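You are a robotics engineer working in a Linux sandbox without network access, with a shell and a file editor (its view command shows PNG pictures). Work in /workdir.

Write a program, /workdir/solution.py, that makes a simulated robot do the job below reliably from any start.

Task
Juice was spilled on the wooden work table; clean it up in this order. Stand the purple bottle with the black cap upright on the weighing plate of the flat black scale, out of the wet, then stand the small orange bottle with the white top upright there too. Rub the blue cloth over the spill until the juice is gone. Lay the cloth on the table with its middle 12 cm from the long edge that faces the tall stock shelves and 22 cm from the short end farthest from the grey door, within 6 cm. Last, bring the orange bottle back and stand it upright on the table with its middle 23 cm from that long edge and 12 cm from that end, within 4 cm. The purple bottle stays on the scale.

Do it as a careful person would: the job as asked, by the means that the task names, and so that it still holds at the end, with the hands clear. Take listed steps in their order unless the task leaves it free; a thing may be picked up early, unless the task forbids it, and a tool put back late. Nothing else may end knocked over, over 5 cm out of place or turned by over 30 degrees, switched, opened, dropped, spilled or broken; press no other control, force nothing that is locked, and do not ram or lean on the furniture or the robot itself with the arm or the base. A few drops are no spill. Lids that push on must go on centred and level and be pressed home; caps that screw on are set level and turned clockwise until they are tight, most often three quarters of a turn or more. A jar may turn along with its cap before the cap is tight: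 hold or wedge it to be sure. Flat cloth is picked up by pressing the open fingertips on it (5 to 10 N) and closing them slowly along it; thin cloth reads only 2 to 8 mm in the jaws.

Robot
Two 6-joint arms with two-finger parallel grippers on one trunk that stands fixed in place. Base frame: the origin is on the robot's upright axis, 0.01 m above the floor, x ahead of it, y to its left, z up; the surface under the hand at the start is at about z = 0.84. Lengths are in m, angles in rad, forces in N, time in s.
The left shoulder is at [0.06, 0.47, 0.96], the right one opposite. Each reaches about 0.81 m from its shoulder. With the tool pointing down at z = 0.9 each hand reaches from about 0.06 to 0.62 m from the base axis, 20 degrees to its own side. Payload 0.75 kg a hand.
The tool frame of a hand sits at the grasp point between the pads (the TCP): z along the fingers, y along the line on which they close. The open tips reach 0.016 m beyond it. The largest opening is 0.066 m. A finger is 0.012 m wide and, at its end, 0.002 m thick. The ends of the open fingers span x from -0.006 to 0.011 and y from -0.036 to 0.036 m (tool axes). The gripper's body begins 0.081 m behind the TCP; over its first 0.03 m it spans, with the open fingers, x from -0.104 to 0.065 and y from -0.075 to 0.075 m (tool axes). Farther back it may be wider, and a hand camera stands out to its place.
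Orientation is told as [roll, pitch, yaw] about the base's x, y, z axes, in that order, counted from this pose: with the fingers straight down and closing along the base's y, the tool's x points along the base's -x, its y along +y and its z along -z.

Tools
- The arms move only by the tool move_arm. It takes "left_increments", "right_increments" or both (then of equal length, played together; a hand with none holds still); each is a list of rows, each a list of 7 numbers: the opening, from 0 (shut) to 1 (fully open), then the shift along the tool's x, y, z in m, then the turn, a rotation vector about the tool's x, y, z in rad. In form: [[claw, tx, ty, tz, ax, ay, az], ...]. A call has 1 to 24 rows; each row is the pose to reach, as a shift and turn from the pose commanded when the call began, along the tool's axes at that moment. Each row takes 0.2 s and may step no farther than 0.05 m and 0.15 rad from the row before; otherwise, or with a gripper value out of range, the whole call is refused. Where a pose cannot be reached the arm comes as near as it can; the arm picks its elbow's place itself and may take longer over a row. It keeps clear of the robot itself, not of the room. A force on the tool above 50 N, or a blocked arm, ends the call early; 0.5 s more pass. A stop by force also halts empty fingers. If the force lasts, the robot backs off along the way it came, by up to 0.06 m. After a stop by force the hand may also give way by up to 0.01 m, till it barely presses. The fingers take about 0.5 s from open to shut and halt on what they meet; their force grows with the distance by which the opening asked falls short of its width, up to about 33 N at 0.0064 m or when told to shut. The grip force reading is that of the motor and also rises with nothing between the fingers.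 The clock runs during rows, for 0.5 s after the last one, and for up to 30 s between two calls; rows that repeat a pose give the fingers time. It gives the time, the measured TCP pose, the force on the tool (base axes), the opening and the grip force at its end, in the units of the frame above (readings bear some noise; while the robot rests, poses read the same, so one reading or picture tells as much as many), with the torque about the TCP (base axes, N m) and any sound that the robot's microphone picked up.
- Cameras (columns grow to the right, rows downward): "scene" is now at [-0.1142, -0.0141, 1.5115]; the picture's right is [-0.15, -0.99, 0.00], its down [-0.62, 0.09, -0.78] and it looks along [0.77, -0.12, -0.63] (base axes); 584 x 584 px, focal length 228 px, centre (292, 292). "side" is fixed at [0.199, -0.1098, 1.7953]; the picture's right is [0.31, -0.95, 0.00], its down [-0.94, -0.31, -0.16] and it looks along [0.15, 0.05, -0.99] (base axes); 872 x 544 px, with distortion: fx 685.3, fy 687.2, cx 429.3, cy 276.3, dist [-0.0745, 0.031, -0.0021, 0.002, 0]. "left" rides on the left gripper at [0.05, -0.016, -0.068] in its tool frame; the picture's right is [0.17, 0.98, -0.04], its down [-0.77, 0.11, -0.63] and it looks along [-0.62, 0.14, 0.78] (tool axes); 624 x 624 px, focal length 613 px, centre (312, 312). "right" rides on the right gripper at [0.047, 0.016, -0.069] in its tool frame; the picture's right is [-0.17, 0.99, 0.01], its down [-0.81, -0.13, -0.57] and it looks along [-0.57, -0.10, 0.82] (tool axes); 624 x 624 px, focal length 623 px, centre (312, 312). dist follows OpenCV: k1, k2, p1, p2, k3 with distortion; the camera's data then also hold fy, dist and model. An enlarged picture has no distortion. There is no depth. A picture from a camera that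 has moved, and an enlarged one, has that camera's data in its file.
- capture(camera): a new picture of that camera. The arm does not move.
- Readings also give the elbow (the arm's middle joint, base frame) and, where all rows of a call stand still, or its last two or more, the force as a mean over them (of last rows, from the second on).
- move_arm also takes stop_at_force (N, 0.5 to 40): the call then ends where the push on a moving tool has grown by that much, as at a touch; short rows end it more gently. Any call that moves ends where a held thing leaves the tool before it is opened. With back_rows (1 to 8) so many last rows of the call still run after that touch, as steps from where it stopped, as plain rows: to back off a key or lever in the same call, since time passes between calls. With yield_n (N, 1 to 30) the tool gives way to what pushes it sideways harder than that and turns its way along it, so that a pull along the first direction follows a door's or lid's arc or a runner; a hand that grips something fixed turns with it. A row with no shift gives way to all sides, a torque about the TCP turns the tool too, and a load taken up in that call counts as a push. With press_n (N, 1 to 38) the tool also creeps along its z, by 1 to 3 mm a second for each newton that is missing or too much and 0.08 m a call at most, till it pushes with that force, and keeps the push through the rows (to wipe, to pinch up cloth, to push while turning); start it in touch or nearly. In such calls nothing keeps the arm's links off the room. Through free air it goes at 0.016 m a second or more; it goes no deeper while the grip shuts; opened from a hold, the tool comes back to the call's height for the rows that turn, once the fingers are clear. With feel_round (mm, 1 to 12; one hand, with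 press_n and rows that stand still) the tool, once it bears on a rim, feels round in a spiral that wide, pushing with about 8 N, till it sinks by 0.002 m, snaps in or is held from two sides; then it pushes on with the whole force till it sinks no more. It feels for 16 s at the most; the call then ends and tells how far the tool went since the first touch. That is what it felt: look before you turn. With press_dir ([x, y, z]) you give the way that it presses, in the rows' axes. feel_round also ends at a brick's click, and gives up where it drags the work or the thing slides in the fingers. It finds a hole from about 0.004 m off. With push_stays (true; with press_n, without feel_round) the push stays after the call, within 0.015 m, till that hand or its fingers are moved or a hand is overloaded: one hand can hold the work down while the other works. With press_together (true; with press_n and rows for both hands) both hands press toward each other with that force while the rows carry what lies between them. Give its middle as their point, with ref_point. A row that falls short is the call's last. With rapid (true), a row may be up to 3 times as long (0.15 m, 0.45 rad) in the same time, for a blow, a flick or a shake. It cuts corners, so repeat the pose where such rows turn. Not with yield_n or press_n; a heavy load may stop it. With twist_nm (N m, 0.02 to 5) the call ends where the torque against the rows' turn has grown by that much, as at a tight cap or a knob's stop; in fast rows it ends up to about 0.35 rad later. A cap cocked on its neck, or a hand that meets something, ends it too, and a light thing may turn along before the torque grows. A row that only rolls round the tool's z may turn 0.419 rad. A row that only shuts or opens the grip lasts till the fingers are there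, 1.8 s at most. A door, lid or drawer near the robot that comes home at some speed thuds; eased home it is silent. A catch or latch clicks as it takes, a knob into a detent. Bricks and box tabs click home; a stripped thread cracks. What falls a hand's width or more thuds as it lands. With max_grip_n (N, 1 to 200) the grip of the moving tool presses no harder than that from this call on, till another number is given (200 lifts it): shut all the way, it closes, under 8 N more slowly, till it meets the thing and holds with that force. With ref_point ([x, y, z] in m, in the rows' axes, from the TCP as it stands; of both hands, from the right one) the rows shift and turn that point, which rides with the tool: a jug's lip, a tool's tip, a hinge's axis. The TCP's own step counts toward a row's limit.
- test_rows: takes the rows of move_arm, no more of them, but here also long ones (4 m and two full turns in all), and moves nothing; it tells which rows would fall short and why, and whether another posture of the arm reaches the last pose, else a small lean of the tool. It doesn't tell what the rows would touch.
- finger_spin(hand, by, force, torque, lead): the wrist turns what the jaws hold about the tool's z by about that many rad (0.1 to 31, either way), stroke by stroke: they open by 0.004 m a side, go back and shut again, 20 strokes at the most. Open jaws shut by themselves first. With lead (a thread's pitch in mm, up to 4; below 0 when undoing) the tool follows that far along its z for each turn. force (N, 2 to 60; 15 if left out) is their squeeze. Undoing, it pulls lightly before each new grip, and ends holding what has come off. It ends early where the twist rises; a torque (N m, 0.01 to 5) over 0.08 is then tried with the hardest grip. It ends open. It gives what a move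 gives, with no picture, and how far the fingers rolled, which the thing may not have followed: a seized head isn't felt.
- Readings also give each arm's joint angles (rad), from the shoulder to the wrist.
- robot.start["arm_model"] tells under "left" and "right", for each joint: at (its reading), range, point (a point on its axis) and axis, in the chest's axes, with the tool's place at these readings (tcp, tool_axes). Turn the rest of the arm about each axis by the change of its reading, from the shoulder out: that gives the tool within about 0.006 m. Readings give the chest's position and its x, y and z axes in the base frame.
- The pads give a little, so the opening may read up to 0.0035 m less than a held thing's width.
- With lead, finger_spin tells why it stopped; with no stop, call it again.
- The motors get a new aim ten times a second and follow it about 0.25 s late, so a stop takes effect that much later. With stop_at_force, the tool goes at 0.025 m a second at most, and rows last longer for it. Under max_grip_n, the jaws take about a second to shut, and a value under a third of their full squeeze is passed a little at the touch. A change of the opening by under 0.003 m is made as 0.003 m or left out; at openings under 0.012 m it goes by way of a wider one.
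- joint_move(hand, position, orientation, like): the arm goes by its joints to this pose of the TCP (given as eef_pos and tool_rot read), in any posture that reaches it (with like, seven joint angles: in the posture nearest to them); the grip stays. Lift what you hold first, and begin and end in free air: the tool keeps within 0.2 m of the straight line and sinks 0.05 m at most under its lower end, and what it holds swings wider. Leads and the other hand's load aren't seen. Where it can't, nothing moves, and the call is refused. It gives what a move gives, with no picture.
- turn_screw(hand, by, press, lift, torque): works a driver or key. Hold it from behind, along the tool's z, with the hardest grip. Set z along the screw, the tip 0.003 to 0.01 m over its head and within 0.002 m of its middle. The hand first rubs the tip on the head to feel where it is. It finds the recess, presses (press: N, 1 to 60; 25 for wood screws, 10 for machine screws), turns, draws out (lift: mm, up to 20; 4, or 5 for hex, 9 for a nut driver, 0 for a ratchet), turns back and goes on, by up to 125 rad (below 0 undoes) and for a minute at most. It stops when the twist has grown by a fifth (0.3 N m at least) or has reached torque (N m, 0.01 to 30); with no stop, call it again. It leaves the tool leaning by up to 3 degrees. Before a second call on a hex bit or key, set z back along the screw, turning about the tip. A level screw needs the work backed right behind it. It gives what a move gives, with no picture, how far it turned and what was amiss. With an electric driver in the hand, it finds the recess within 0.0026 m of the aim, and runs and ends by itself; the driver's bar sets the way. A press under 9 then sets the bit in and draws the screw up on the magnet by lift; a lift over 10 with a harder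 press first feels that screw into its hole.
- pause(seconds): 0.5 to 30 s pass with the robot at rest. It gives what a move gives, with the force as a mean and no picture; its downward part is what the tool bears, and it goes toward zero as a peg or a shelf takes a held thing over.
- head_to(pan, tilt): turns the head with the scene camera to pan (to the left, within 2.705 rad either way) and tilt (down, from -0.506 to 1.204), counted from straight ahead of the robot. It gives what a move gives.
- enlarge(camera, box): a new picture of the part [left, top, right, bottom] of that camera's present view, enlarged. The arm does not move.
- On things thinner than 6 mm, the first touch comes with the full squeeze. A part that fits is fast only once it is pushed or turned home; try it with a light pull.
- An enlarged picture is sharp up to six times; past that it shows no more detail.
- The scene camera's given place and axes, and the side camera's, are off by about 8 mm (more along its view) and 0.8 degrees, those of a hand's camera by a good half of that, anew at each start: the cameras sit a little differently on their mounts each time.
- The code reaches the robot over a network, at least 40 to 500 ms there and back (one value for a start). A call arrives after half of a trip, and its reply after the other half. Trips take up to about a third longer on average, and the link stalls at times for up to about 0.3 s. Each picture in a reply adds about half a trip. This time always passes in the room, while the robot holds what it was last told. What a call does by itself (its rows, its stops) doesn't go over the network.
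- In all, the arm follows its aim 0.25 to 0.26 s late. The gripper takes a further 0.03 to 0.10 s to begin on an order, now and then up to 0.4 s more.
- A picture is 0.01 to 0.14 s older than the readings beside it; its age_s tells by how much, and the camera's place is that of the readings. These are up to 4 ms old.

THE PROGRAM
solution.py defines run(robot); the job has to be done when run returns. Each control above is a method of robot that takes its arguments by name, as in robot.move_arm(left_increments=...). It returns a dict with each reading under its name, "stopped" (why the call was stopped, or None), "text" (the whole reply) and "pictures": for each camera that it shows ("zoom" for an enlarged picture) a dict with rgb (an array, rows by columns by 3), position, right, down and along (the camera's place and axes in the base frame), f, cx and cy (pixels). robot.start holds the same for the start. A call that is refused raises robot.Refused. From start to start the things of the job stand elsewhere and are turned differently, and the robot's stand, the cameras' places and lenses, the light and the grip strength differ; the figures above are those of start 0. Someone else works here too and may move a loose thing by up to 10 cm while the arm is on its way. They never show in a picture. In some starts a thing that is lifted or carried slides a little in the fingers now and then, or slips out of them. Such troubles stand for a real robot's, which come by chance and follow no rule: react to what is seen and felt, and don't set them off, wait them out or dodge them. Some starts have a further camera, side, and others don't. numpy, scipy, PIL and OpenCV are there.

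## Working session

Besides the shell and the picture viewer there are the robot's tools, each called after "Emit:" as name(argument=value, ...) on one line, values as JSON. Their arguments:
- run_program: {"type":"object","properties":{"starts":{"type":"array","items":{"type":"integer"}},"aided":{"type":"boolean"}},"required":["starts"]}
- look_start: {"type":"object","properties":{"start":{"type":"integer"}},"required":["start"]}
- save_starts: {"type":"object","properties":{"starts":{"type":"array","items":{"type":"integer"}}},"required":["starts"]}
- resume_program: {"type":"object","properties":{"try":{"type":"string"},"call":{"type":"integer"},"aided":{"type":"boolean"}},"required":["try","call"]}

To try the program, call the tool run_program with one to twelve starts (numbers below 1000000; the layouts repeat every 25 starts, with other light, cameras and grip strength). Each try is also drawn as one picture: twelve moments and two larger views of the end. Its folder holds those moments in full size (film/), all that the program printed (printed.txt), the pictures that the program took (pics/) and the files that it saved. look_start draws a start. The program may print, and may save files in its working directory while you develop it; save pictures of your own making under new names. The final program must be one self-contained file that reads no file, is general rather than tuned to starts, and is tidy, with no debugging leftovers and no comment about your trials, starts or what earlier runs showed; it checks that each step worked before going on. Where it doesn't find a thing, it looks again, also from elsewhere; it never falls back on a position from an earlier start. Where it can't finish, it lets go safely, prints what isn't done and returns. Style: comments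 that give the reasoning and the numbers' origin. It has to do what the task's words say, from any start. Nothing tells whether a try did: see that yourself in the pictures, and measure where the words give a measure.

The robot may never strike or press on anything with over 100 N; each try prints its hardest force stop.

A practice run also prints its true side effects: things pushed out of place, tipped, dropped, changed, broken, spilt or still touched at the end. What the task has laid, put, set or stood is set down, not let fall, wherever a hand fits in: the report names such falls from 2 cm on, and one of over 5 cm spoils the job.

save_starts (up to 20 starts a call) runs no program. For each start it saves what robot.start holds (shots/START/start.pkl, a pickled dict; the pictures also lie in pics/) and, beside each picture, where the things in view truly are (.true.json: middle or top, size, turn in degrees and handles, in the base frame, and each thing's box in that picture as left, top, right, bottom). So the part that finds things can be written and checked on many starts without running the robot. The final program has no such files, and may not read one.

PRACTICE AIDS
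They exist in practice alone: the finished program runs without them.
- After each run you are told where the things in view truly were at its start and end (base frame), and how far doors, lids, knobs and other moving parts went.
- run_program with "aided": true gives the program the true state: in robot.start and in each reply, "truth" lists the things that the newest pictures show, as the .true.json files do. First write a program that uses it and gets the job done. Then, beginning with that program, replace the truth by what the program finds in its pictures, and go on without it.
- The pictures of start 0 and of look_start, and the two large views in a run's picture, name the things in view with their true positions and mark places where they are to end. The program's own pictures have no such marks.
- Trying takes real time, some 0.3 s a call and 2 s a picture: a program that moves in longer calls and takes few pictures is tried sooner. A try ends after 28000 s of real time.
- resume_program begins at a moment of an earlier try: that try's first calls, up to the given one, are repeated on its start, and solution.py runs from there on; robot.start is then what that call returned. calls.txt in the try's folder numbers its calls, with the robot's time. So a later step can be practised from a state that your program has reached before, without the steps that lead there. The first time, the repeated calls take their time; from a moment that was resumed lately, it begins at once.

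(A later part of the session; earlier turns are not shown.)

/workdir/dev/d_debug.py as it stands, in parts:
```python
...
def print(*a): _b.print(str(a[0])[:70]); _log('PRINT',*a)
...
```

Emit:
run_program(starts=[15,16,17,18,19,20,21,22,23,24])

```text
start 15: the program ran to its end; ended at 296 s after 220 calls; force stops 0; side effects: none; picture: runs/033_start15/film.png
truly, at the start (base frame, m): talc bottle middle [0.301, -0.068, 0.91], turned 5.0 degrees; table scale pan top [0.36, -0.331, 0.87], turned 179.0 degrees; guest shampoo bottle middle [0.32, 0.141, 0.889], turned 156.0 degrees; blue cleaning cloth middle [0.532, -0.103, 0.853], its own corners [[0.617, -0.037, 0.853], [0.471, -0.02, 0.853], [0.45, -0.166, 0.853], [0.597, -0.183, 0.853]], 100% lying open; work table top [1.219, 0.037, 0.852], turned 175.0 degrees; talc cap middle [0.301, -0.068, 0.962], turned 5.0 degrees; guest shampoo flip top middle [0.32, 0.142, 0.931], turned to -0.0 degrees (shut 0.0, open 150.0); table scale middle [0.36, -0.313, 0.861], turned 179.0 degrees; water softener tap middle [0.753, -0.267, 1.087], turned to 0.0 degrees (shut 0.0, open 90.0); water softener middle [0.758, -0.308, 1.02], turned -172.0 degrees
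truly, at the end (base frame, m): talc bottle middle [0.386, -0.357, 0.928], turned -36.0 degrees; table scale pan top [0.36, -0.331, 0.87], turned 179.0 degrees; guest shampoo bottle middle [0.391, 0.022, 0.889], turned 144.0 degrees; blue cleaning cloth middle [0.483, 0.118, 0.859], its own corners [[0.507, 0.184, 0.853], [0.425, 0.163, 0.853], [0.441, 0.061, 0.853], [0.558, 0.086, 0.853]], 60% lying open; work table top [1.219, 0.037, 0.852], turned 175.0 degrees; talc cap middle [0.386, -0.357, 0.98], turned -36.0 degrees; table scale middle [0.36, -0.313, 0.861], turned 179.0 degrees
truly, parts that move: guest shampoo flip top turns from 0 (shut) to 150 (open) degrees: -0 at the start, -0 to -0 on the way, -0 at the end; water softener tap turns from 0 (shut) to 90 (open) degrees: 0 at the start, 0 to 0 on the way, 0 at the end; table scale tare button slides from 0 (shut) to 2 (open) mm: -0 at the start, -0 to -0 on the way, -0 at the end
The job is done.

start 16: the program ran to its end; ended at 345 s after 234 calls; force stops 0; side effects: none; picture: runs/033_start16/film.png
truly, at the start (base frame, m): talc bottle middle [0.325, -0.053, 0.91], turned 74.0 degrees; table scale pan top [0.414, -0.24, 0.87], turned -174.0 degrees; guest shampoo bottle middle [0.47, 0.221, 0.889], turned 157.0 degrees; blue cleaning cloth middle [0.562, -0.012, 0.853], its own corners [[0.64, 0.062, 0.853], [0.492, 0.064, 0.853], [0.487, -0.083, 0.853], [0.634, -0.085, 0.853]], 100% lying open; work table top [1.231, 0.197, 0.852], turned -179.0 degrees; talc cap middle [0.325, -0.053, 0.962], turned 74.0 degrees; guest shampoo flip top middle [0.47, 0.222, 0.931], turned to -0.0 degrees (shut 0.0, open 150.0); table scale tare button middle [0.348, -0.143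, 0.871], slid to -0.0 (shut 0.0, open 0.002); table scale middle [0.412, -0.222, 0.861], turned -174.0 degrees
truly, at the end (base frame, m): talc bottle middle [0.447, -0.268, 0.928], turned 44.0 degrees; table scale pan top [0.414, -0.24, 0.87], turned -174.0 degrees; guest shampoo bottle middle [0.409, 0.105, 0.889], turned 140.0 degrees; blue cleaning cloth middle [0.484, 0.218, 0.859], its own corners [[0.56, 0.267, 0.853], [0.432, 0.262, 0.853], [0.424, 0.147, 0.853], [0.559, 0.181, 0.853]], 76% lying open; work table top [1.231, 0.197, 0.852], turned -179.0 degrees; talc cap middle [0.447, -0.268, 0.98], turned 44.0 degrees; table scale middle [0.412, -0.222, 0.861], turned -174.0 degrees; table scale tare button middle [0.348, -0.143, 0.871], slid to -0.0 (shut 0.0, open 0.002); guest shampoo flip top middle [0.409, 0.106, 0.931], turned to -0.0 degrees (shut 0.0, open 150.0)
truly, parts that move: guest shampoo flip top turns from 0 (shut) to 150 (open) degrees: -0 at the start, -0 to -0 on the way, -0 at the end; table scale tare button slides from 0 (shut) to 2 (open) mm: -0 at the start, -0 to -0 on the way, -0 at the end; plasters drawer slides from 0 (shut) to 272 (open) mm: 0 at the start, 0 to 0 on the way, 0 at the end; water softener tap turns from 0 (shut) to 90 (open) degrees: 0 at the start, 0 to 0 on the way, 0 at the end
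The job is done.

start 17: the program ran to its end; ended at 362 s after 254 calls; force stops 0; side effects: none; picture: runs/033_start17/film.png
truly, at the start (base frame, m): talc bottle middle [0.323, -0.038, 0.909], turned -79.0 degrees; table scale pan top [0.455, -0.211, 0.869], turned -177.0 degrees; guest shampoo bottle middle [0.435, 0.223, 0.888], turned 79.0 degrees; blue cleaning cloth middle [0.579, 0.03, 0.852], its own corners [[0.65, 0.111, 0.852], [0.503, 0.099, 0.852], [0.51, -0.048, 0.852], [0.657, -0.037, 0.852]], 100% lying open; work table top [1.227, 0.296, 0.851], turned -174.0 degrees; talc cap middle [0.323, -0.038, 0.961], turned -79.0 degrees; guest shampoo flip top middle [0.436, 0.223, 0.93], turned to -0.0 degrees (shut 0.0, open 150.0); table scale tare button middle [0.395, -0.11, 0.87], slid to -0.0 (shut 0.0, open 0.002); table scale middle [0.454, -0.193, 0.86], turned -177.0 degrees
truly, at the end (base frame, m): talc bottle middle [0.475, -0.232, 0.927], turned -109.0 degrees; table scale pan top [0.455, -0.211, 0.869], turned -177.0 degrees; guest shampoo bottle middle [0.417, 0.129, 0.888], turned 58.0 degrees; blue cleaning cloth middle [0.492, 0.253, 0.855], its own corners [[0.472, 0.337, 0.852], [0.435, 0.281, 0.852], [0.488, 0.166, 0.856], [0.588, 0.264, 0.852]], 80% lying open; work table top [1.227, 0.296, 0.851], turned -174.0 degrees; talc cap middle [0.475, -0.232, 0.979], turned -109.0 degrees; table scale middle [0.454, -0.193, 0.86], turned -177.0 degrees; guest shampoo flip top middle [0.418, 0.128, 0.93], turned to -0.0 degrees (shut 0.0, open 150.0); table scale tare button middle [0.395, -0.11, 0.87], slid to -0.0 (shut 0.0, open 0.002)
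truly, parts that move: guest shampoo flip top turns from 0 (shut) to 150 (open) degrees: -0 at the start, -0 to -0 on the way, -0 at the end; table scale tare button slides from 0 (shut) to 2 (open) mm: -0 at the start, -0 to -0 on the way, -0 at the end; plasters drawer slides from 0 (shut) to 272 (open) mm: 0 at the start, 0 to 0 on the way, 0 at the end; water softener tap turns from 0 (shut) to 90 (open) degrees: 0 at the start, 0 to 0 on the way, 0 at the end; nail care drawer slides from 0 (shut) to 272 (open) mm: 0 at the start, 0 to 0 on the way, 0 at the end
The job is done.

start 18: the program ran to its end; ended at 290 s after 218 calls; force stops 0; side effects: none; picture: runs/033_start18/film.png
truly, at the start (base frame, m): talc bottle middle [0.41, -0.036, 0.901], turned -67.0 degrees; table scale pan top [0.405, -0.245, 0.861], turned -176.0 degrees; guest shampoo bottle middle [0.35, 0.24, 0.88], turned -34.0 degrees; blue cleaning cloth middle [0.538, 0.003, 0.844], its own corners [[0.614, 0.08, 0.844], [0.467, 0.078, 0.844], [0.465, -0.069, 0.844], [0.613, -0.067, 0.844]], 100% lying open; work table top [1.202, 0.23, 0.843], turned -178.0 degrees; talc cap middle [0.41, -0.036, 0.953], turned -67.0 degrees; table scale tare button middle [0.342, -0.145, 0.862], slid to -0.0 (shut 0.0, open 0.002); guest shampoo flip top middle [0.35, 0.239, 0.922], turned to -0.0 degrees (shut 0.0, open 150.0); table scale middle [0.403, -0.227, 0.852], turned -176.0 degrees
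truly, at the end (base frame, m): talc bottle middle [0.431, -0.269, 0.919], turned -89.0 degrees; table scale pan top [0.405, -0.245, 0.861], turned -176.0 degrees; guest shampoo bottle middle [0.381, 0.107, 0.88], turned -75.0 degrees; blue cleaning cloth middle [0.466, 0.221, 0.847], its own corners [[0.526, 0.292, 0.844], [0.42, 0.264, 0.844], [0.393, 0.192, 0.844], [0.494, 0.149, 0.844]], 64% lying open; work table top [1.202, 0.23, 0.843], turned -178.0 degrees; talc cap middle [0.431, -0.269, 0.971], turned -89.0 degrees; table scale middle [0.403, -0.227, 0.852], turned -176.0 degrees; table scale tare button middle [0.342, -0.145, 0.862], slid to -0.0 (shut 0.0, open 0.002); guest shampoo flip top middle [0.38, 0.107, 0.922], turned to -0.0 degrees (shut 0.0, open 150.0)
truly, parts that move: table scale tare button slides from 0 (shut) to 2 (open) mm: -0 at the start, -0 to -0 on the way, -0 at the end; guest shampoo flip top turns from 0 (shut) to 150 (open) degrees: -0 at the start, -0 to -0 on the way, -0 at the end; water softener tap turns from 0 (shut) to 90 (open) degrees: 0 at the start, 0 to 0 on the way, 0 at the end
The job is done.

start 19: the program ran to its end; ended at 376 s after 249 calls; force stops 0; side effects: none; picture: runs/033_start19/film.png
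truly, at the start (base frame, m): talc bottle middle [0.346, -0.104, 0.902], turned -24.0 degrees; table scale pan top [0.438, -0.305, 0.862], turned 176.0 degrees; guest shampoo bottle middle [0.43, 0.218, 0.881], turned 82.0 degrees; blue cleaning cloth middle [0.582, -0.079, 0.845], its own corners [[0.663, -0.008, 0.845], [0.516, 0.001, 0.845], [0.503, -0.146, 0.845], [0.651, -0.154, 0.845]], 100% lying open; work table top [1.26, 0.101, 0.844], turned 178.0 degrees; talc cap middle [0.346, -0.104, 0.954], turned -24.0 degrees; table scale tare button middle [0.391, -0.198, 0.863], slid to -0.0 (shut 0.0, open 0.002); guest shampoo flip top middle [0.431, 0.218, 0.923], turned to -0.0 degrees (shut 0.0, open 150.0); table scale middle [0.44, -0.287, 0.853], turned 176.0 degrees
truly, at the end (base frame, m): talc bottle middle [0.458, -0.332, 0.92], turned -58.0 degrees; table scale pan top [0.438, -0.305, 0.862], turned 176.0 degrees; guest shampoo bottle middle [0.435, 0.025, 0.881], turned 80.0 degrees; blue cleaning cloth middle [0.538, 0.139, 0.852], its own corners [[0.556, 0.223, 0.845], [0.478, 0.156, 0.847], [0.498, 0.077, 0.845], [0.565, 0.084, 0.845]], 49% lying open; work table top [1.26, 0.101, 0.844], turned 178.0 degrees; talc cap middle [0.458, -0.332, 0.972], turned -58.0 degrees; table scale middle [0.44, -0.287, 0.853], turned 176.0 degrees; table scale tare button middle [0.391, -0.198, 0.863], slid to -0.0 (shut 0.0, open 0.002)
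truly, parts that move: table scale tare button slides from 0 (shut) to 2 (open) mm: -0 at the start, -0 to -0 on the way, -0 at the end; guest shampoo flip top turns from 0 (shut) to 150 (open) degrees: -0 at the start, -0 to -0 on the way, -0 at the end; plasters drawer slides from 0 (shut) to 272 (open) mm: 0 at the start, 0 to 0 on the way, 0 at the end; water softener tap turns from 0 (shut) to 90 (open) degrees: 0 at the start, 0 to 0 on the way, 0 at the end
The job is done.

start 20: the program ran to its end; ended at 411 s after 277 calls; force stops 0; side effects: none; picture: runs/033_start20/film.png
truly, at the start (base frame, m): talc bottle middle [0.35, -0.088, 0.903], turned 179.0 degrees; table scale pan top [0.431, -0.283, 0.863], turned 179.0 degrees; guest shampoo bottle middle [0.456, 0.173, 0.882], turned 92.0 degrees; blue cleaning cloth middle [0.591, -0.064, 0.846], its own corners [[0.674, 0.004, 0.846], [0.527, 0.017, 0.846], [0.511, -0.129, 0.846], [0.658, -0.142, 0.846]], 100% lying open; work table top [1.274, 0.094, 0.845], turned 177.0 degrees; talc cap middle [0.35, -0.088, 0.955], turned 179.0 degrees; table scale tare button middle [0.377, -0.178, 0.864], slid to -0.0 (shut 0.0, open 0.002); guest shampoo flip top middle [0.458, 0.173, 0.923], turned to -0.0 degrees (shut 0.0, open 150.0); table scale middle [0.431, -0.265, 0.854], turned 179.0 degrees
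truly, at the end (base frame, m): talc bottle middle [0.45, -0.312, 0.921], turned 145.0 degrees; table scale pan top [0.431, -0.283, 0.863], turned 179.0 degrees; guest shampoo bottle middle [0.442, 0.061, 0.882], turned 76.0 degrees; blue cleaning cloth middle [0.525, 0.158, 0.849], its own corners [[0.554, 0.064, 0.846], [0.591, 0.203, 0.846], [0.468, 0.218, 0.846], [0.446, 0.154, 0.846]], 75% lying open; work table top [1.274, 0.094, 0.845], turned 177.0 degrees; talc cap middle [0.45, -0.312, 0.973], turned 145.0 degrees; table scale middle [0.431, -0.265, 0.854], turned 179.0 degrees; table scale tare button middle [0.377, -0.178, 0.864], slid to -0.0 (shut 0.0, open 0.002); guest shampoo flip top middle [0.443, 0.061, 0.923], turned to -0.0 degrees (shut 0.0, open 150.0)
truly, parts that move: table scale tare button slides from 0 (shut) to 2 (open) mm: -0 at the start, -0 to -0 on the way, -0 at the end; guest shampoo flip top turns from 0 (shut) to 150 (open) degrees: -0 at the start, -0 to -0 on the way, -0 at the end; plasters drawer slides from 0 (shut) to 272 (open) mm: 0 at the start, 0 to 0 on the way, 0 at the end; water softener tap turns from 0 (shut) to 90 (open) degrees: 0 at the start, 0 to 0 on the way, 0 at the end
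The job is done.

start 21: the program ran to its end; ended at 396 s after 266 calls; force stops 0; side effects: none; picture: runs/033_start21/film.png
truly, at the start (base frame, m): talc bottle middle [0.338, -0.001, 0.913], turned -80.0 degrees; table scale pan top [0.442, -0.259, 0.873], turned 177.0 degrees; guest shampoo bottle middle [0.438, 0.164, 0.892], turned -66.0 degrees; blue cleaning cloth middle [0.585, -0.034, 0.856], its own corners [[0.663, 0.041, 0.856], [0.515, 0.043, 0.856], [0.51, -0.104, 0.856], [0.657, -0.106, 0.856]], 100% lying open; work table top [1.255, 0.175, 0.855], turned -179.0 degrees; talc cap middle [0.338, -0.001, 0.965], turned -80.0 degrees; table scale tare button middle [0.393, -0.152, 0.875], slid to -0.0 (shut 0.0, open 0.002); guest shampoo flip top middle [0.437, 0.164, 0.934], turned to -0.0 degrees (shut 0.0, open 150.0); table scale middle [0.443, -0.241, 0.864], turned 177.0 degrees
truly, at the end (base frame, m): talc bottle middle [0.467, -0.287, 0.931], turned -115.0 degrees; table scale pan top [0.442, -0.259, 0.873], turned 177.0 degrees; guest shampoo bottle middle [0.431, 0.07, 0.892], turned -64.0 degrees; blue cleaning cloth middle [0.511, 0.173, 0.86], its own corners [[0.526, 0.112, 0.856], [0.577, 0.232, 0.856], [0.471, 0.214, 0.856], [0.444, 0.118, 0.856]], 69% lying open; work table top [1.255, 0.175, 0.855], turned -179.0 degrees; talc cap middle [0.467, -0.287, 0.983], turned -115.0 degrees; table scale middle [0.443, -0.241, 0.864], turned 177.0 degrees; table scale tare button middle [0.393, -0.152, 0.875], slid to -0.0 (shut 0.0, open 0.002); guest shampoo flip top middle [0.429, 0.069, 0.934], turned to -0.0 degrees (shut 0.0, open 150.0)
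truly, parts that move: table scale tare button slides from 0 (shut) to 2 (open) mm: -0 at the start, -0 to -0 on the way, -0 at the end; guest shampoo flip top turns from 0 (shut) to 150 (open) degrees: -0 at the start, -0 to -0 on the way, -0 at the end; plasters drawer slides from 0 (shut) to 272 (open) mm: 0 at the start, 0 to 0 on the way, 0 at the end; water softener tap turns from 0 (shut) to 90 (open) degrees: 0 at the start, 0 to 0 on the way, 0 at the end
The job is done.

start 22: the program ran to its end; ended at 383 s after 241 calls; force stops 0; side effects: none; picture: runs/033_start22/film.png
truly, at the start (base frame, m): talc bottle middle [0.358, -0.073, 0.898], turned 139.0 degrees; table scale pan top [0.448, -0.266, 0.858], turned -174.0 degrees; guest shampoo bottle middle [0.38, 0.18, 0.877], turned -1.0 degrees; blue cleaning cloth middle [0.579, -0.022, 0.841], its own corners [[0.657, 0.053, 0.841], [0.509, 0.054, 0.841], [0.504, -0.093, 0.841], [0.652, -0.094, 0.841]], 100% lying open; work table top [1.248, 0.191, 0.84], turned -179.0 degrees; talc cap middle [0.358, -0.073, 0.95], turned 139.0 degrees; guest shampoo flip top middle [0.38, 0.178, 0.919], turned to -0.0 degrees (shut 0.0, open 150.0); table scale tare button middle [0.383, -0.168, 0.859], slid to -0.0 (shut 0.0, open 0.002); table scale middle [0.446, -0.248, 0.849], turned -174.0 degrees
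truly, at the end (base frame, m): talc bottle middle [0.469, -0.284, 0.916], turned 110.0 degrees; table scale pan top [0.448, -0.266, 0.858], turned -174.0 degrees; guest shampoo bottle middle [0.425, 0.076, 0.877], turned -14.0 degrees; blue cleaning cloth middle [0.508, 0.203, 0.846], its own corners [[0.521, 0.282, 0.841], [0.469, 0.252, 0.841], [0.437, 0.181, 0.841], [0.571, 0.152, 0.841]], 64% lying open; work table top [1.248, 0.191, 0.84], turned -179.0 degrees; talc cap middle [0.469, -0.284, 0.968], turned 110.0 degrees; table scale middle [0.446, -0.248, 0.849], turned -174.0 degrees; table scale tare button middle [0.383, -0.168, 0.859], slid to -0.0 (shut 0.0, open 0.002); guest shampoo flip top middle [0.425, 0.074, 0.919], turned to -0.0 degrees (shut 0.0, open 150.0)
truly, parts that move: guest shampoo flip top turns from 0 (shut) to 150 (open) degrees: -0 at the start, -0 to -0 on the way, -0 at the end; table scale tare button slides from 0 (shut) to 2 (open) mm: -0 at the start, -0 to -0 on the way, -0 at the end; plasters drawer slides from 0 (shut) to 272 (open) mm: 0 at the start, 0 to 0 on the way, 0 at the end; water softener tap turns from 0 (shut) to 90 (open) degrees: 0 at the start, 0 to 0 on the way, 0 at the end
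The job is done.

start 23: the program ran to its end; ended at 380 s after 274 calls; force stops 0; side effects: none; picture: runs/033_start23/film.png
truly, at the start (base frame, m): talc bottle middle [0.345, -0.112, 0.917], turned 154.0 degrees; table scale pan top [0.444, -0.288, 0.877], turned -174.0 degrees; guest shampoo bottle middle [0.425, 0.212, 0.896], turned -93.0 degrees; blue cleaning cloth middle [0.574, -0.05, 0.86], its own corners [[0.652, 0.024, 0.86], [0.505, 0.027, 0.86], [0.499, -0.12, 0.86], [0.646, -0.123, 0.86]], 100% lying open; work table top [1.245, 0.155, 0.859], turned -179.0 degrees; talc cap middle [0.345, -0.112, 0.969], turned 154.0 degrees; guest shampoo flip top middle [0.424, 0.212, 0.938], turned to -0.0 degrees (shut 0.0, open 150.0); table scale tare button middle [0.379, -0.191, 0.879], slid to -0.0 (shut 0.0, open 0.002); table scale middle [0.442, -0.27, 0.868], turned -174.0 degrees
truly, at the end (base frame, m): talc bottle middle [0.473, -0.312, 0.935], turned 124.0 degrees; table scale pan top [0.444, -0.288, 0.877], turned -174.0 degrees; guest shampoo bottle middle [0.413, 0.068, 0.896], turned -125.0 degrees; blue cleaning cloth middle [0.491, 0.163, 0.868], its own corners [[0.493, 0.11, 0.86], [0.469, 0.217, 0.866], [0.481, 0.121, 0.865], [0.484, 0.147, 0.865]], 30% lying open; work table top [1.245, 0.155, 0.859], turned -179.0 degrees; talc cap middle [0.473, -0.312, 0.987], turned 124.0 degrees; table scale middle [0.442, -0.27, 0.868], turned -174.0 degrees; table scale tare button middle [0.379, -0.191, 0.879], slid to -0.0 (shut 0.0, open 0.002); guest shampoo flip top middle [0.412, 0.069, 0.938], turned to -0.0 degrees (shut 0.0, open 150.0)
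truly, parts that move: guest shampoo flip top turns from 0 (shut) to 150 (open) degrees: -0 at the start, -0 to -0 on the way, -0 at the end; table scale tare button slides from 0 (shut) to 2 (open) mm: -0 at the start, -0 to -0 on the way, -0 at the end; water softener tap turns from 0 (shut) to 90 (open) degrees: 0 at the start, 0 to 0 on the way, 0 at the end; plasters drawer slides from 0 (shut) to 272 (open) mm: 0 at the start, 0 to 0 on the way, 0 at the end
The job is done.

start 24: the program ran to its end; ended at 316 s after 212 calls; force stops 0; side effects: none; picture: runs/033_start24/film.png
truly, at the start (base frame, m): talc bottle middle [0.303, -0.138, 0.911], turned 86.0 degrees; table scale pan top [0.382, -0.308, 0.871], turned 178.0 degrees; guest shampoo bottle middle [0.402, 0.079, 0.89], turned -101.0 degrees; blue cleaning cloth middle [0.543, -0.088, 0.854], its own corners [[0.628, -0.022, 0.854], [0.481, -0.006, 0.854], [0.461, -0.151, 0.854], [0.608, -0.168, 0.854]], 100% lying open; work table top [1.23, 0.053, 0.853], turned 175.0 degrees; talc cap middle [0.303, -0.138, 0.963], turned 86.0 degrees; guest shampoo flip top middle [0.401, 0.079, 0.932], turned to -0.0 degrees (shut 0.0, open 150.0); table scale tare button middle [0.331, -0.202, 0.872], slid to -0.0 (shut 0.0, open 0.002); table scale middle [0.383, -0.29, 0.862], turned 178.0 degrees; water softener tap middle [0.718, -0.318, 1.088], turned to 0.0 degrees (shut 0.0, open 90.0); water softener middle [0.734, -0.357, 1.021], turned -158.0 degrees
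truly, at the end (base frame, m): talc bottle middle [0.402, -0.332, 0.929], turned 54.0 degrees; table scale pan top [0.382, -0.308, 0.871], turned 178.0 degrees; guest shampoo bottle middle [0.398, 0.035, 0.89], turned -102.0 degrees; blue cleaning cloth middle [0.502, 0.135, 0.861], its own corners [[0.576, 0.146, 0.854], [0.45, 0.207, 0.854], [0.469, 0.074, 0.854], [0.537, 0.086, 0.854]], 58% lying open; work table top [1.23, 0.053, 0.853], turned 175.0 degrees; talc cap middle [0.402, -0.332, 0.981], turned 54.0 degrees; table scale middle [0.383, -0.29, 0.862], turned 178.0 degrees; table scale tare button middle [0.331, -0.202, 0.872], slid to -0.0 (shut 0.0, open 0.002); water softener tap middle [0.718, -0.318, 1.088], turned to 0.0 degrees (shut 0.0, open 90.0)
truly, parts that move: guest shampoo flip top turns from 0 (shut) to 150 (open) degrees: -0 at the start, -0 to -0 on the way, -0 at the end; table scale tare button slides from 0 (shut) to 2 (open) mm: -0 at the start, -0 to -0 on the way, -0 at the end; water softener tap turns from 0 (shut) to 90 (open) degrees: 0 at the start, 0 to 0 on the way, 0 at the end; plasters drawer slides from 0 (shut) to 272 (open) mm: 0 at the start, 0 to 0 on the way, 0 at the end
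The job is done.
```

```bash
cd /workdir/dev && python3 - <<'E'
import numpy as np
# start: table top, yaw, cloth, orange, purple, pan, pan yaw (from the run's report)
D={15:((1.219,.037),175,(.483,.118),(.391,.022),(.386,-.357),(.36,-.331),179),
16:((1.231,.197),-179,(.484,.218),(.409,.105),(.447,-.268),(.414,-.24),-174),
17:((1.227,.296),-174,(.492,.253),(.417,.129),(.475,-.232),(.455,-.211),-177),
18:((1.202,.23),-178,(.466,.221),(.381,.107),(.431,-.269),(.405,-.245),-176),
19:((1.26,.101),178,(.538,.139),(.435,.025),(.458,-.332),(.438,-.305),176),
20:((1.274,.094),177,(.525,.158),(.442,.061),(.45,-.312),(.431,-.283),179),
21:((1.255,.175),-179,(.511,.173),(.431,.07),(.467,-.287),(.442,-.259),177),
22:((1.248,.191),-179,(.508,.203),(.425,.076),(.469,-.284),(.448,-.266),-174),
23:((1.245,.155),-179,(.491,.163),(.413,.068),(.473,-.312),(.444,-.288),-174),
24:((1.23,.053),175,(.502,.135),(.398,.035),(.402,-.332),(.382,-.308),178)}
for s,(t,y,c,o,p,pan,py) in D.items():
    a=np.radians(y+180); ex=np.array([np.cos(a),np.sin(a)]); ey=np.array([ex[1],-ex[0]]); k=np.array(t)-.95*ex-.14*ey
    m=lambda q:np.array([ey,ex])@(np.array(q)-k); b=np.radians(py); R=np.array([[np.cos(b),np.sin(b)],[-np.sin(b),np.cos(b)]])
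    print(s,'cloth off %.3f'%np.linalg.norm(m(c)-[.12,.22]),'orange off %.3f'%np.linalg.norm(m(o)-[.23,.12]),'purple rim inside plate by %.3f'%(0.07-.0233-abs(R@(np.array(p)-pan)).max()))
E
ls ../runs/033_start15 ../runs/033_start15/film; ls ../runs/033_start15/pics | grep png | tail -8; ls ../runs/033_start15/pics | wc -l
```

```text
15 cloth off 0.011 orange off 0.007 purple rim inside plate by 0.020
16 cloth off 0.022 orange off 0.014 purple rim inside plate by 0.015
17 cloth off 0.015 orange off 0.011 purple rim inside plate by 0.025
18 cloth off 0.007 orange off 0.007 purple rim inside plate by 0.021
19 cloth off 0.010 orange off 0.017 purple rim inside plate by 0.021
20 cloth off 0.022 orange off 0.014 purple rim inside plate by 0.018
21 cloth off 0.017 orange off 0.004 purple rim inside plate by 0.020
22 cloth off 0.011 orange off 0.012 purple rim inside plate by 0.027
23 cloth off 0.024 orange off 0.018 purple rim inside plate by 0.020
24 cloth off 0.003 orange off 0.003 purple rim inside plate by 0.023
../runs/033_start15:
calls.txt
film
film.png
pics
printed.txt
solution.py

../runs/033_start15/film:
00_0s.png
01_13s.png
02_38s.png
03_58s.png
04_75s.png
05_98s.png
06_117s.png
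07_147s.png
08_174s.png
09_207s.png
10_257s.png
11_296s.png
238_right.png
249_zoom.png
250_zoom.png
251_zoom.png
252_zoom.png
253_zoom.png
254_zoom.png
255_zoom.png
172
```

View /workdir/runs/033_start23/film.png

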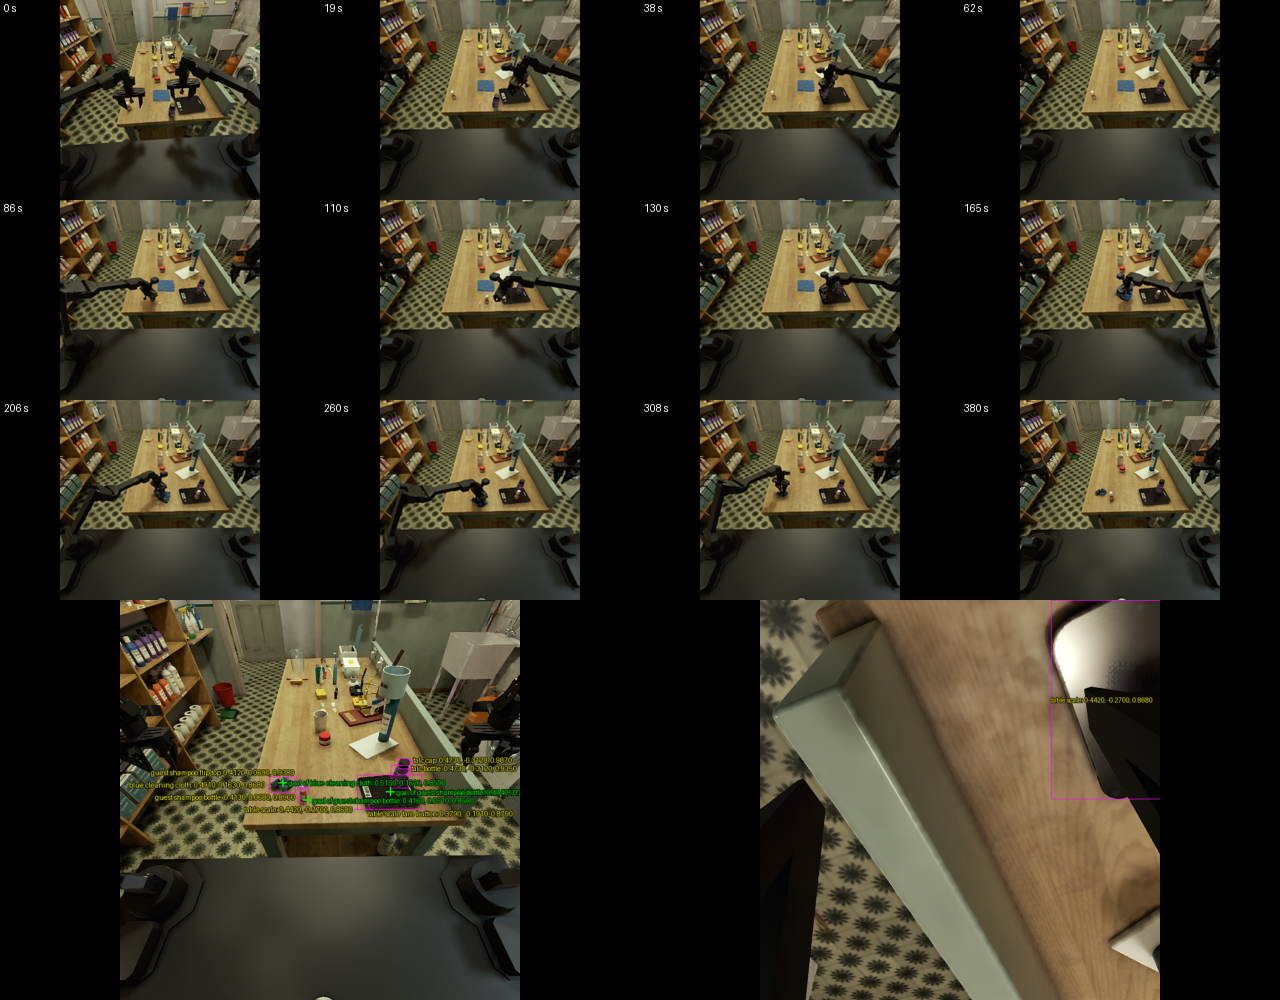

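```bash
cd /workdir && md5sum solution.py dev/final.py && for s in 15 16 17 18 19 20 21 22 23 24; do echo "== $s"; ls runs/033_start$s/; ls runs/033_start$s/film | tr '\n' ' '; echo; ls runs/033_start$s/pics | grep png | grep -v -E '_(left|right)\.png' | tr '\n' ' ' | cut -c1-1500; echo; done | head -120
```

```text
af29989aa8c961e2624e7d41095a90b9  solution.py
af29989aa8c961e2624e7d41095a90b9  dev/final.py
== 15
calls.txt
film
film.png
pics
printed.txt
solution.py
00_0s.png 01_13s.png 02_38s.png 03_58s.png 04_75s.png 05_98s.png 06_117s.png 07_147s.png 08_174s.png 09_207s.png 10_257s.png 11_296s.png 
000_scene.png 000_side.png 007_scene.png 008_zoom.png 009_zoom.png 010_zoom.png 011_zoom.png 012_zoom.png 013_zoom.png 014_zoom.png 025_zoom.png 036_zoom.png 040_zoom.png 043_zoom.png 047_zoom.png 050_zoom.png 061_zoom.png 062_zoom.png 063_zoom.png 064_zoom.png 069_zoom.png 080_zoom.png 084_zoom.png 088_zoom.png 091_zoom.png 095_zoom.png 098_zoom.png 102_zoom.png 105_zoom.png 117_zoom.png 118_zoom.png 119_zoom.png 120_zoom.png 135_zoom.png 150_zoom.png 198_zoom.png 208_zoom.png 209_zoom.png 210_zoom.png 211_zoom.png 215_zoom.png 249_zoom.png 250_zoom.png 251_zoom.png 252_zoom.png 253_zoom.png 254_zoom.png 255_zoom.png 

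== 16
calls.txt
film
film.png
pics
printed.txt
solution.py
00_0s.png 01_20s.png 02_41s.png 03_63s.png 04_80s.png 05_105s.png 06_126s.png 07_161s.png 08_191s.png 09_241s.png 10_288s.png 11_345s.png 
000_scene.png 000_side.png 007_scene.png 008_zoom.png 009_zoom.png 010_zoom.png 011_zoom.png 012_zoom.png 018_zoom.png 019_zoom.png 030_zoom.png 041_zoom.png 045_zoom.png 048_zoom.png 052_zoom.png 064_zoom.png 065_zoom.png 066_zoom.png 067_zoom.png 069_zoom.png 079_zoom.png 110_zoom.png 111_zoom.png 116_zoom.png 126_zoom.png 129_zoom.png 133_zoom.png 136_zoom.png 139_zoom.png 150_zoom.png 151_zoom.png 152_zoom.png 153_zoom.png 167_zoom.png 214_zoom.png 224_zoom.png 225_zoom.png 226_zoom.png 227_zoom.png 235_zoom.png 265_zoom.png 266_zoom.png 267_zoom.png 268_zoom.png 269_zoom.png 270_zoom.png 271_zoom.png 

== 17
calls.txt
film
film.png
pics
printed.txt
solution.py
00_0s.png 01_20s.png 02_36s.png 03_64s.png 04_88s.png 05_106s.png 06_135s.png 07_159s.png 08_199s.png 09_259s.png 10_306s.png 11_362s.png 
000_scene.png 000_side.png 007_scene.png 008_zoom.png 009_zoom.png 010_zoom.png 011_zoom.png 012_zoom.png 018_zoom.png 019_zoom.png 030_zoom.png 043_zoom.png 046_zoom.png 050_zoom.png 053_zoom.png 064_zoom.png 065_zoom.png 066_zoom.png 067_zoom.png 073_zoom.png 084_zoom.png 112_zoom.png 113_zoom.png 118_zoom.png 129_zoom.png 132_zoom.png 136_zoom.png 139_zoom.png 142_zoom.png 154_zoom.png 155_zoom.png 161_zoom.png 162_zoom.png 176_zoom.png 223_zoom.png 234_zoom.png 235_zoom.png 236_zoom.png 237_zoom.png 245_zoom.png 277_zoom.png 278_zoom.png 283_zoom.png 284_zoom.png 285_zoom.png 286_zoom.png 287_zoom.png 

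== 18
calls.txt
film
film.png
pics
printed.txt
solution.py
00_0s.png 01_14s.png 02_37s.png 03_55s.png 04_71s.png 05_89s.png 06_115s.png 07_136s.png 08_162s.png 09_200s.png 10_255s.png 11_290s.png 
000_scene.png 000_side.png 008_scene.png 009_zoom.png 010_zoom.png 011_zoom.png 012_zoom.png 013_zoom.png 014_zoom.png 015_zoom.png 026_zoom.png 038_zoom.png 042_zoom.png 046_zoom.png 049_zoom.png 061_zoom.png 062_zoom.png 063_zoom.png 064_zoom.png 065_zoom.png 076_zoom.png 107_zoom.png 108_zoom.png 113_zoom.png 124_zoom.png 127_zoom.png 131_zoom.png 134_zoom.png 137_zoom.png 149_zoom.png 150_zoom.png 151_zoom.png 152_zoom.png 198_zoom.png 208_zoom.png 209_zoom.png 210_zoom.png 211_zoom.png 215_zoom.png 246_zoom.png 247_zoom.png 248_zoom.png 249_zoom.png 250_zoom.png 251_zoom.png 252_zoom.png 

== 19
calls.txt
film
film.png
pics
printed.txt
solution.py
00_0s.png 01_24s.png 02_46s.png 03_69s.png 04_88s.png 05_115s.png 06_139s.png 07_175s.png 08_207s.png 09_267s.png 10_316s.png 11_376s.png 
000_scene.png 000_side.png 009_scene.png 010_zoom.png 011_zoom.png 012_zoom.png 013_zoom.png 014_zoom.png 020_zoom.png 021_zoom.png 032_zoom.png 043_zoom.png 047_zoom.png 050_zoom.png 054_zoom.png 066_zoom.png 067_zoom.png 068_zoom.png 070_zoom.png 076_zoom.png 087_zoom.png 113_zoom.png 114_zoom.png 119_zoom.png 129_zoom.png 133_zoom.png 136_zoom.png 139_zoom.png 143_zoom.png 146_zoom.png 149_zoom.png 161_zoom.png 162_zoom.png 163_zoom.png 164_zoom.png 178_zoom.png 222_zoom.png 233_zoom.png 234_zoom.png 235_zoom.png 236_zoom.png 241_zoom.png 271_zoom.png 272_zoom.png 277_zoom.png 278_zoom.png 279_zoom.png 280_zoom.png 281_zoom.png 

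== 20
calls.txt
film
film.png
pics
printed.txt
solution.py
00_0s.png 01_22s.png 02_50s.png 03_65s.png 04_88s.png 05_114s.png 06_144s.png 07_181s.png 08_228s.png 09_274s.png 10_342s.png 11_411s.png 
000_scene.png 000_side.png 008_scene.png 009_zoom.png 010_zoom.png 011_zoom.png 012_zoom.png 013_zoom.png 019_zoom.png 020_zoom.png 031_zoom.png 042_zoom.png 046_zoom.png 049_zoom.png 053_zoom.png 065_zoom.png 066_zoom.png 067_zoom.png 068_zoom.png 075_zoom.png 086_zoom.png 115_zoom.png 116_zoom.png 125_zoom.png 136_zoom.png 139_zoom.png 143_zoom.png 146_zoom.png 149_zoom.png 161_zoom.png 162_zoom.png 163_zoom.png 164_zoom.png 178_zoom.png 192_zoom.png 237_zoom.png 248_zoom.png 249_zoom.png 262_zoom.png 263_zoom.png 264_zoom.png 272_zoom.png 302_zoom.png 303_zoom.png 309_zoom.png 310_zoom.png 311_zoom.png 312_zoom.png 313_zoom.png 

== 21
calls.txt
film
film.png
pics
printed.txt
solution.py
00_0s.png 01_22s.png 02_49s.png 03_68s.png 04_92s.png 05_118s.png 06_146s.png 07_182s.png 08_228s.png 09_270s.png 10_335s.png 11_396s.png 
000_scene.png 000_side.png 007_scene.png 008_zoom.png 009_zoom.png 010_zoom.png 011_zoom.png 012_zoom.png 018_zoom.png 019_zoom.png 030_zoom.png 043_zoom.png 046_zoom.png 050_zoom.png 053_zoom.png 057_zoom.png 068_zoom.png 069_zoom.png 070_zoom.png 071_zoom.png 077_zoom.png 088_zoom.png 116_zoom.png 117_zoom.png 118_zoom.png 123_zoom.png 134_zoom.png 138_zoom.png 141_zoom.png 145_zoom.png 148_zoom.png 160_zoom.png 161_zoom.png 167_zoom.png 168_zoom.png 182_zoom.png 227_zoom.png 237_zoom.png 238_zoom.png 251_zoom.png 252_zoom.png 253_zoom.png 262_zoom.png 291_zoom.png 292_zoom.png 297_zoom.png 298_zoom.png 299_zoom.png 300_zoom.png 301_zoom.png 

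== 22
calls.txt
film
film.png
pics
printed.txt
solution.py
00_0s.png 01_21s.png 02_39s.png 03_65s.png 04_89s.png 05_109s.png 06_137s.png 07_164s.png 08_205s.png 09_263s.png 10_311s.png 11_383s.png 
000_scene.png 000_side.png 008_scene.png 009_zoom.png 010_zoom.png 011_zoom.png 012_zoom.png 013_zoom.png 019_zoom.png 020_zoom.png 031_zoom.png 043_zoom.png 047_zoom.png 050_zoom.png 054_zoom.png 066_zoom.png 067_zoom.png 068_zoom.png 070_zoom.png 076_zoom.png 087_zoom.png 115_zoom.png 116_zoom.png 121_zoom.png 131_zoom.png 134_zoom.png 138_zoom.png 141_zoom.png 144_zoom.png 155_zoom.png 156_zoom.png 157_zoom.png 158_zoom.png 172_zoom.png 217_zoom.png 227_zoom.png 228_zoom.png 229_zoom.png 230_zoom.png 234_zoom.png 264_zoom.png 265_zoom.png 271_zoom.png 272_zoom.png 273_zoom.png 274_zoom.png 275_zoom.png 

== 23
calls.txt
film
film.png
pics
printed.txt
solution.py
00_0s.png 01_19s.png 02_38s.png 03_62s.png 04_86s.png 05_110s.png 06_130s.png 07_165s.png 08_206s.png 09_260s.png 10_308s.png 11_380s.png 
000_scene.png 000_side.png 007_scene.png 008_zoom.png 009_zoom.png 010_zoom.png 011_zoom.png 012_zoom.png 018_zoom.png 019_zoom.png 030_zoom.png 041_zoom.png 045_zoom.png 048_zoom.png 052_zoom.png 061_zoom.png 062_zoom.png 063_zoom.png 065_zoom.png 071_zoom.png 081_zoom.png 113_zoom.png 114_zoom.png 124_zoom.png 135_zoom.png 138_zoom.png 142_zoom.png 145_zoom.png 148_zoom.png 160_zoom.png 161_zoom.png 162_zoom.png 163_zoom.png 177_zoom.png 191_zoom.png 236_zoom.png 246_zoom.png 247_zoom.png 261_zoom.png 262_zoom.png 263_zoom.png 268_zoom.png 299_zoom.png 300_zoom.png 305_zoom.png 306_zoom.png 307_zoom.png 308_zoom.png 309_zoom.png 

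== 24
calls.txt
film
film.png
pics
printed.txt
solution.py
00_0s.png 01_13s.png 02_41s.png 03_59s.png 04_78s.png 05_102s.png 06_121s.png 07_157s.png 08_186s.png 09_224s.png 10_281s.png 11_316s.png 
000_scene.png 000_side.png 007_scene.png 008_zoom.png 009_zoom.png 010_zoom.png 011_zoom.png 012_zoom.png 018_zoom.png 019_zoom.png 030_zoom.png 041_zoom.png 045_zoom.png 048_zoom.png 052_zoom.png 063_zoom.png 064_zoom.png 065_zoom.png 066_zoom.png 076_zoom.png 087_zoom.png 091_zoom.png 095_zoom.png 098_zoom.png 102_zoom.png 105_zoom.png 109_zoom.png 121_zoom.png 122_zoom.png 123_zoom.png 124_zoom.png 138_zoom.png 184_zoom.png 195_zoom.png 196_zoom.png 197_zoom.png 198_zoom.png 202_zoom.png 232_zoom.png 233_zoom.png 238_zoom.png 239_zoom.png 240_zoom.png 241_zoom.png 242_zoom.png 
```

```bash
cd /workdir && for s in 15 16 17 18 19 20 21 22 23 24; do echo "== $s"; cat runs/033_start$s/printed.txt; done; sed -n 1,400p runs/033_start15/calls.txt | cut -c1-150 | grep -n -E 'enlarge|capture|head_to' | head -80
```

```text
== 15
The job is done.
== 16
The job is done.
== 17
The job is done.
== 18
The job is done.
== 19
The job is done.
== 20
The job is done.
== 21
The job is done.
== 22
The job is done.
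== 23
The job is done.
== 24
The job is done.
5:5 7.3 s head_to
6:6 7.5 s capture
7:7 7.6 s enlarge
8:8 8.2 s enlarge
9:9 8.4 s enlarge
10:10 8.8 s enlarge
11:11 9.0 s enlarge
12:12 9.9 s enlarge
13:13 10.2 s enlarge
17:17 15.8 s capture
19:19 17.3 s capture
21:21 18.8 s capture
22:22 19.0 s enlarge
24:24 20.6 s capture
28:28 25.1 s capture
31:31 27.9 s capture
32:32 28.1 s enlarge
34:34 30.8 s capture
35:35 31.0 s enlarge
37:37 35.0 s capture
38:38 35.2 s enlarge
40:40 38.0 s capture
41:41 38.2 s enlarge
43:43 41.0 s capture
44:44 41.2 s enlarge
53:53 52.8 s enlarge
54:54 53.0 s enlarge
55:55 53.9 s enlarge
56:56 54.2 s enlarge
59:59 59.5 s capture
60:60 59.7 s enlarge
62:62 61.3 s capture
65:65 64.8 s capture
69:69 68.9 s capture
70:70 69.0 s enlarge
72:72 71.9 s capture
73:73 72.1 s enlarge
75:75 74.9 s capture
76:76 75.1 s enlarge
78:78 78.1 s capture
79:79 78.3 s enlarge
81:81 80.5 s capture
82:82 80.7 s enlarge
84:84 83.9 s capture
85:85 84.0 s enlarge
87:87 87.0 s capture
88:88 87.2 s enlarge
90:90 89.3 s capture
91:91 89.4 s enlarge
101:101 102.1 s enlarge
102:102 102.3 s enlarge
103:103 103.2 s enlarge
104:104 103.6 s enlarge
108:108 109.5 s capture
116:116 122.8 s enlarge
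120:120 128.7 s capture
128:128 140.7 s enlarge
132:132 147.2 s capture
141:141 159.9 s capture
150:150 171.8 s capture
167:167 231.4 s enlarge
176:176 247.8 s enlarge
177:177 248.1 s enlarge
178:178 248.3 s enlarge
179:179 248.5 s enlarge
182:182 252.2 s capture
183:183 252.4 s enlarge
185:185 254.0 s capture
188:188 257.5 s capture
192:192 261.6 s capture
194:194 264.6 s capture
196:196 266.8 s capture
198:198 270.3 s capture
200:200 273.4 s capture
202:202 276.4 s capture
204:204 278.6 s capture
214:214 293.1 s enlarge
215:215 293.4 s enlarge
216:216 294.3 s enlarge
217:217 294.5 s enlarge
```

```bash
cd /workdir && python3 - <<'E'
import glob,cv2,numpy as np,json
for f in sorted(glob.glob('runs/033_start15/pics/*_zoom.png'))[:8]+sorted(glob.glob('runs/033_start15/pics/*_zoom.png'))[-14:]:
    j=json.load(open(f.replace('.png','.json')))
    print(f,cv2.imread(f).shape,{k:j[k] for k in j if k in('f','cx','cy','camera','position')})
print(cv2.imread('runs/033_start15/film/00_0s.png').shape)
fs=sorted(glob.glob('runs/033_start15/pics/*_zoom.png'))
sel=fs[:7]+fs[-14:]
T=[]
for f in sel:
    im=cv2.resize(cv2.imread(f),(280,280),interpolation=cv2.INTER_AREA)
    cv2.putText(im,f.split('/')[-1][:3],(4,20),0,0.7,(0,0,255),2);T.append(im)
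cv2.imwrite('dev/o.png',np.vstack([np.hstack(T[i:i+7]) for i in (0,7,14)]))
E
```

```text
runs/033_start15/pics/008_zoom.png (584, 584, 3) {'position': [-0.123, -0.0001, 1.4945], 'f': 430.4, 'cx': 273.6, 'cy': 304.6}
runs/033_start15/pics/009_zoom.png (584, 584, 3) {'position': [-0.123, -0.0001, 1.4945], 'f': 430.4, 'cx': 273.6, 'cy': 304.6}
runs/033_start15/pics/010_zoom.png (584, 584, 3) {'position': [-0.123, -0.0001, 1.4945], 'f': 430.4, 'cx': 273.6, 'cy': 304.6}
runs/033_start15/pics/011_zoom.png (584, 584, 3) {'position': [-0.123, -0.0001, 1.4945], 'f': 430.4, 'cx': 273.6, 'cy': 304.6}
runs/033_start15/pics/012_zoom.png (584, 584, 3) {'position': [-0.123, -0.0001, 1.4945], 'f': 2195.7, 'cx': 663.2, 'cy': 108.9}
runs/033_start15/pics/013_zoom.png (584, 584, 3) {'position': [-0.123, -0.0001, 1.4945], 'f': 430.4, 'cx': 273.6, 'cy': 304.6}
runs/033_start15/pics/014_zoom.png (584, 584, 3) {'position': [-0.123, -0.0001, 1.4945], 'f': 2089.5, 'cx': 65.9, 'cy': 113.0}
runs/033_start15/pics/025_zoom.png (584, 584, 3) {'position': [-0.123, -0.0001, 1.4945], 'f': 2123.7, 'cx': 57.4, 'cy': 153.2}
runs/033_start15/pics/150_zoom.png (584, 584, 3) {'position': [-0.123, -0.0001, 1.4945], 'f': 430.4, 'cx': 273.6, 'cy': 304.6}
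runs/033_start15/pics/198_zoom.png (584, 584, 3) {'position': [-0.123, -0.0001, 1.4945], 'f': 1619.4, 'cx': 211.7, 'cy': 248.2}
runs/033_start15/pics/208_zoom.png (584, 584, 3) {'position': [-0.123, -0.0001, 1.4945], 'f': 430.4, 'cx': 273.6, 'cy': 304.6}
runs/033_start15/pics/209_zoom.png (584, 584, 3) {'position': [-0.123, -0.0001, 1.4945], 'f': 430.4, 'cx': 273.6, 'cy': 304.6}
runs/033_start15/pics/210_zoom.png (584, 584, 3) {'position': [-0.123, -0.0001, 1.4945], 'f': 430.4, 'cx': 273.6, 'cy': 304.6}
runs/033_start15/pics/211_zoom.png (584, 584, 3) {'position': [-0.123, -0.0001, 1.4945], 'f': 2272.8, 'cx': -676.2, 'cy': 153.7}
runs/033_start15/pics/215_zoom.png (584, 584, 3) {'position': [-0.123, -0.0001, 1.4945], 'f': 2233.6, 'cx': -674.6, 'cy': 181.2}
runs/033_start15/pics/249_zoom.png (584, 584, 3) {'position': [-0.123, -0.0001, 1.4945], 'f': 430.4, 'cx': 273.6, 'cy': 304.6}
runs/033_start15/pics/250_zoom.png (584, 584, 3) {'position': [-0.123, -0.0001, 1.4945], 'f': 2355.4, 'cx': 318.5, 'cy': 265.5}
runs/033_start15/pics/251_zoom.png (584, 584, 3) {'position': [-0.123, -0.0001, 1.4945], 'f': 430.4, 'cx': 273.6, 'cy': 304.6}
runs/033_start15/pics/252_zoom.png (584, 584, 3) {'position': [-0.123, -0.0001, 1.4945], 'f': 2313.4, 'cx': -803.0, 'cy': 354.6}
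runs/033_start15/pics/253_zoom.png (584, 584, 3) {'position': [-0.123, -0.0001, 1.4945], 'f': 430.4, 'cx': 273.6, 'cy': 304.6}
runs/033_start15/pics/254_zoom.png (584, 584, 3) {'position': [-0.123, -0.0001, 1.4945], 'f': 430.4, 'cx': 273.6, 'cy': 304.6}
runs/033_start15/pics/255_zoom.png (584, 584, 3) {'position': [-0.123, -0.0001, 1.4945], 'f': 2355.4, 'cx': 318.5, 'cy': 265.5}
(400, 640, 3)
```

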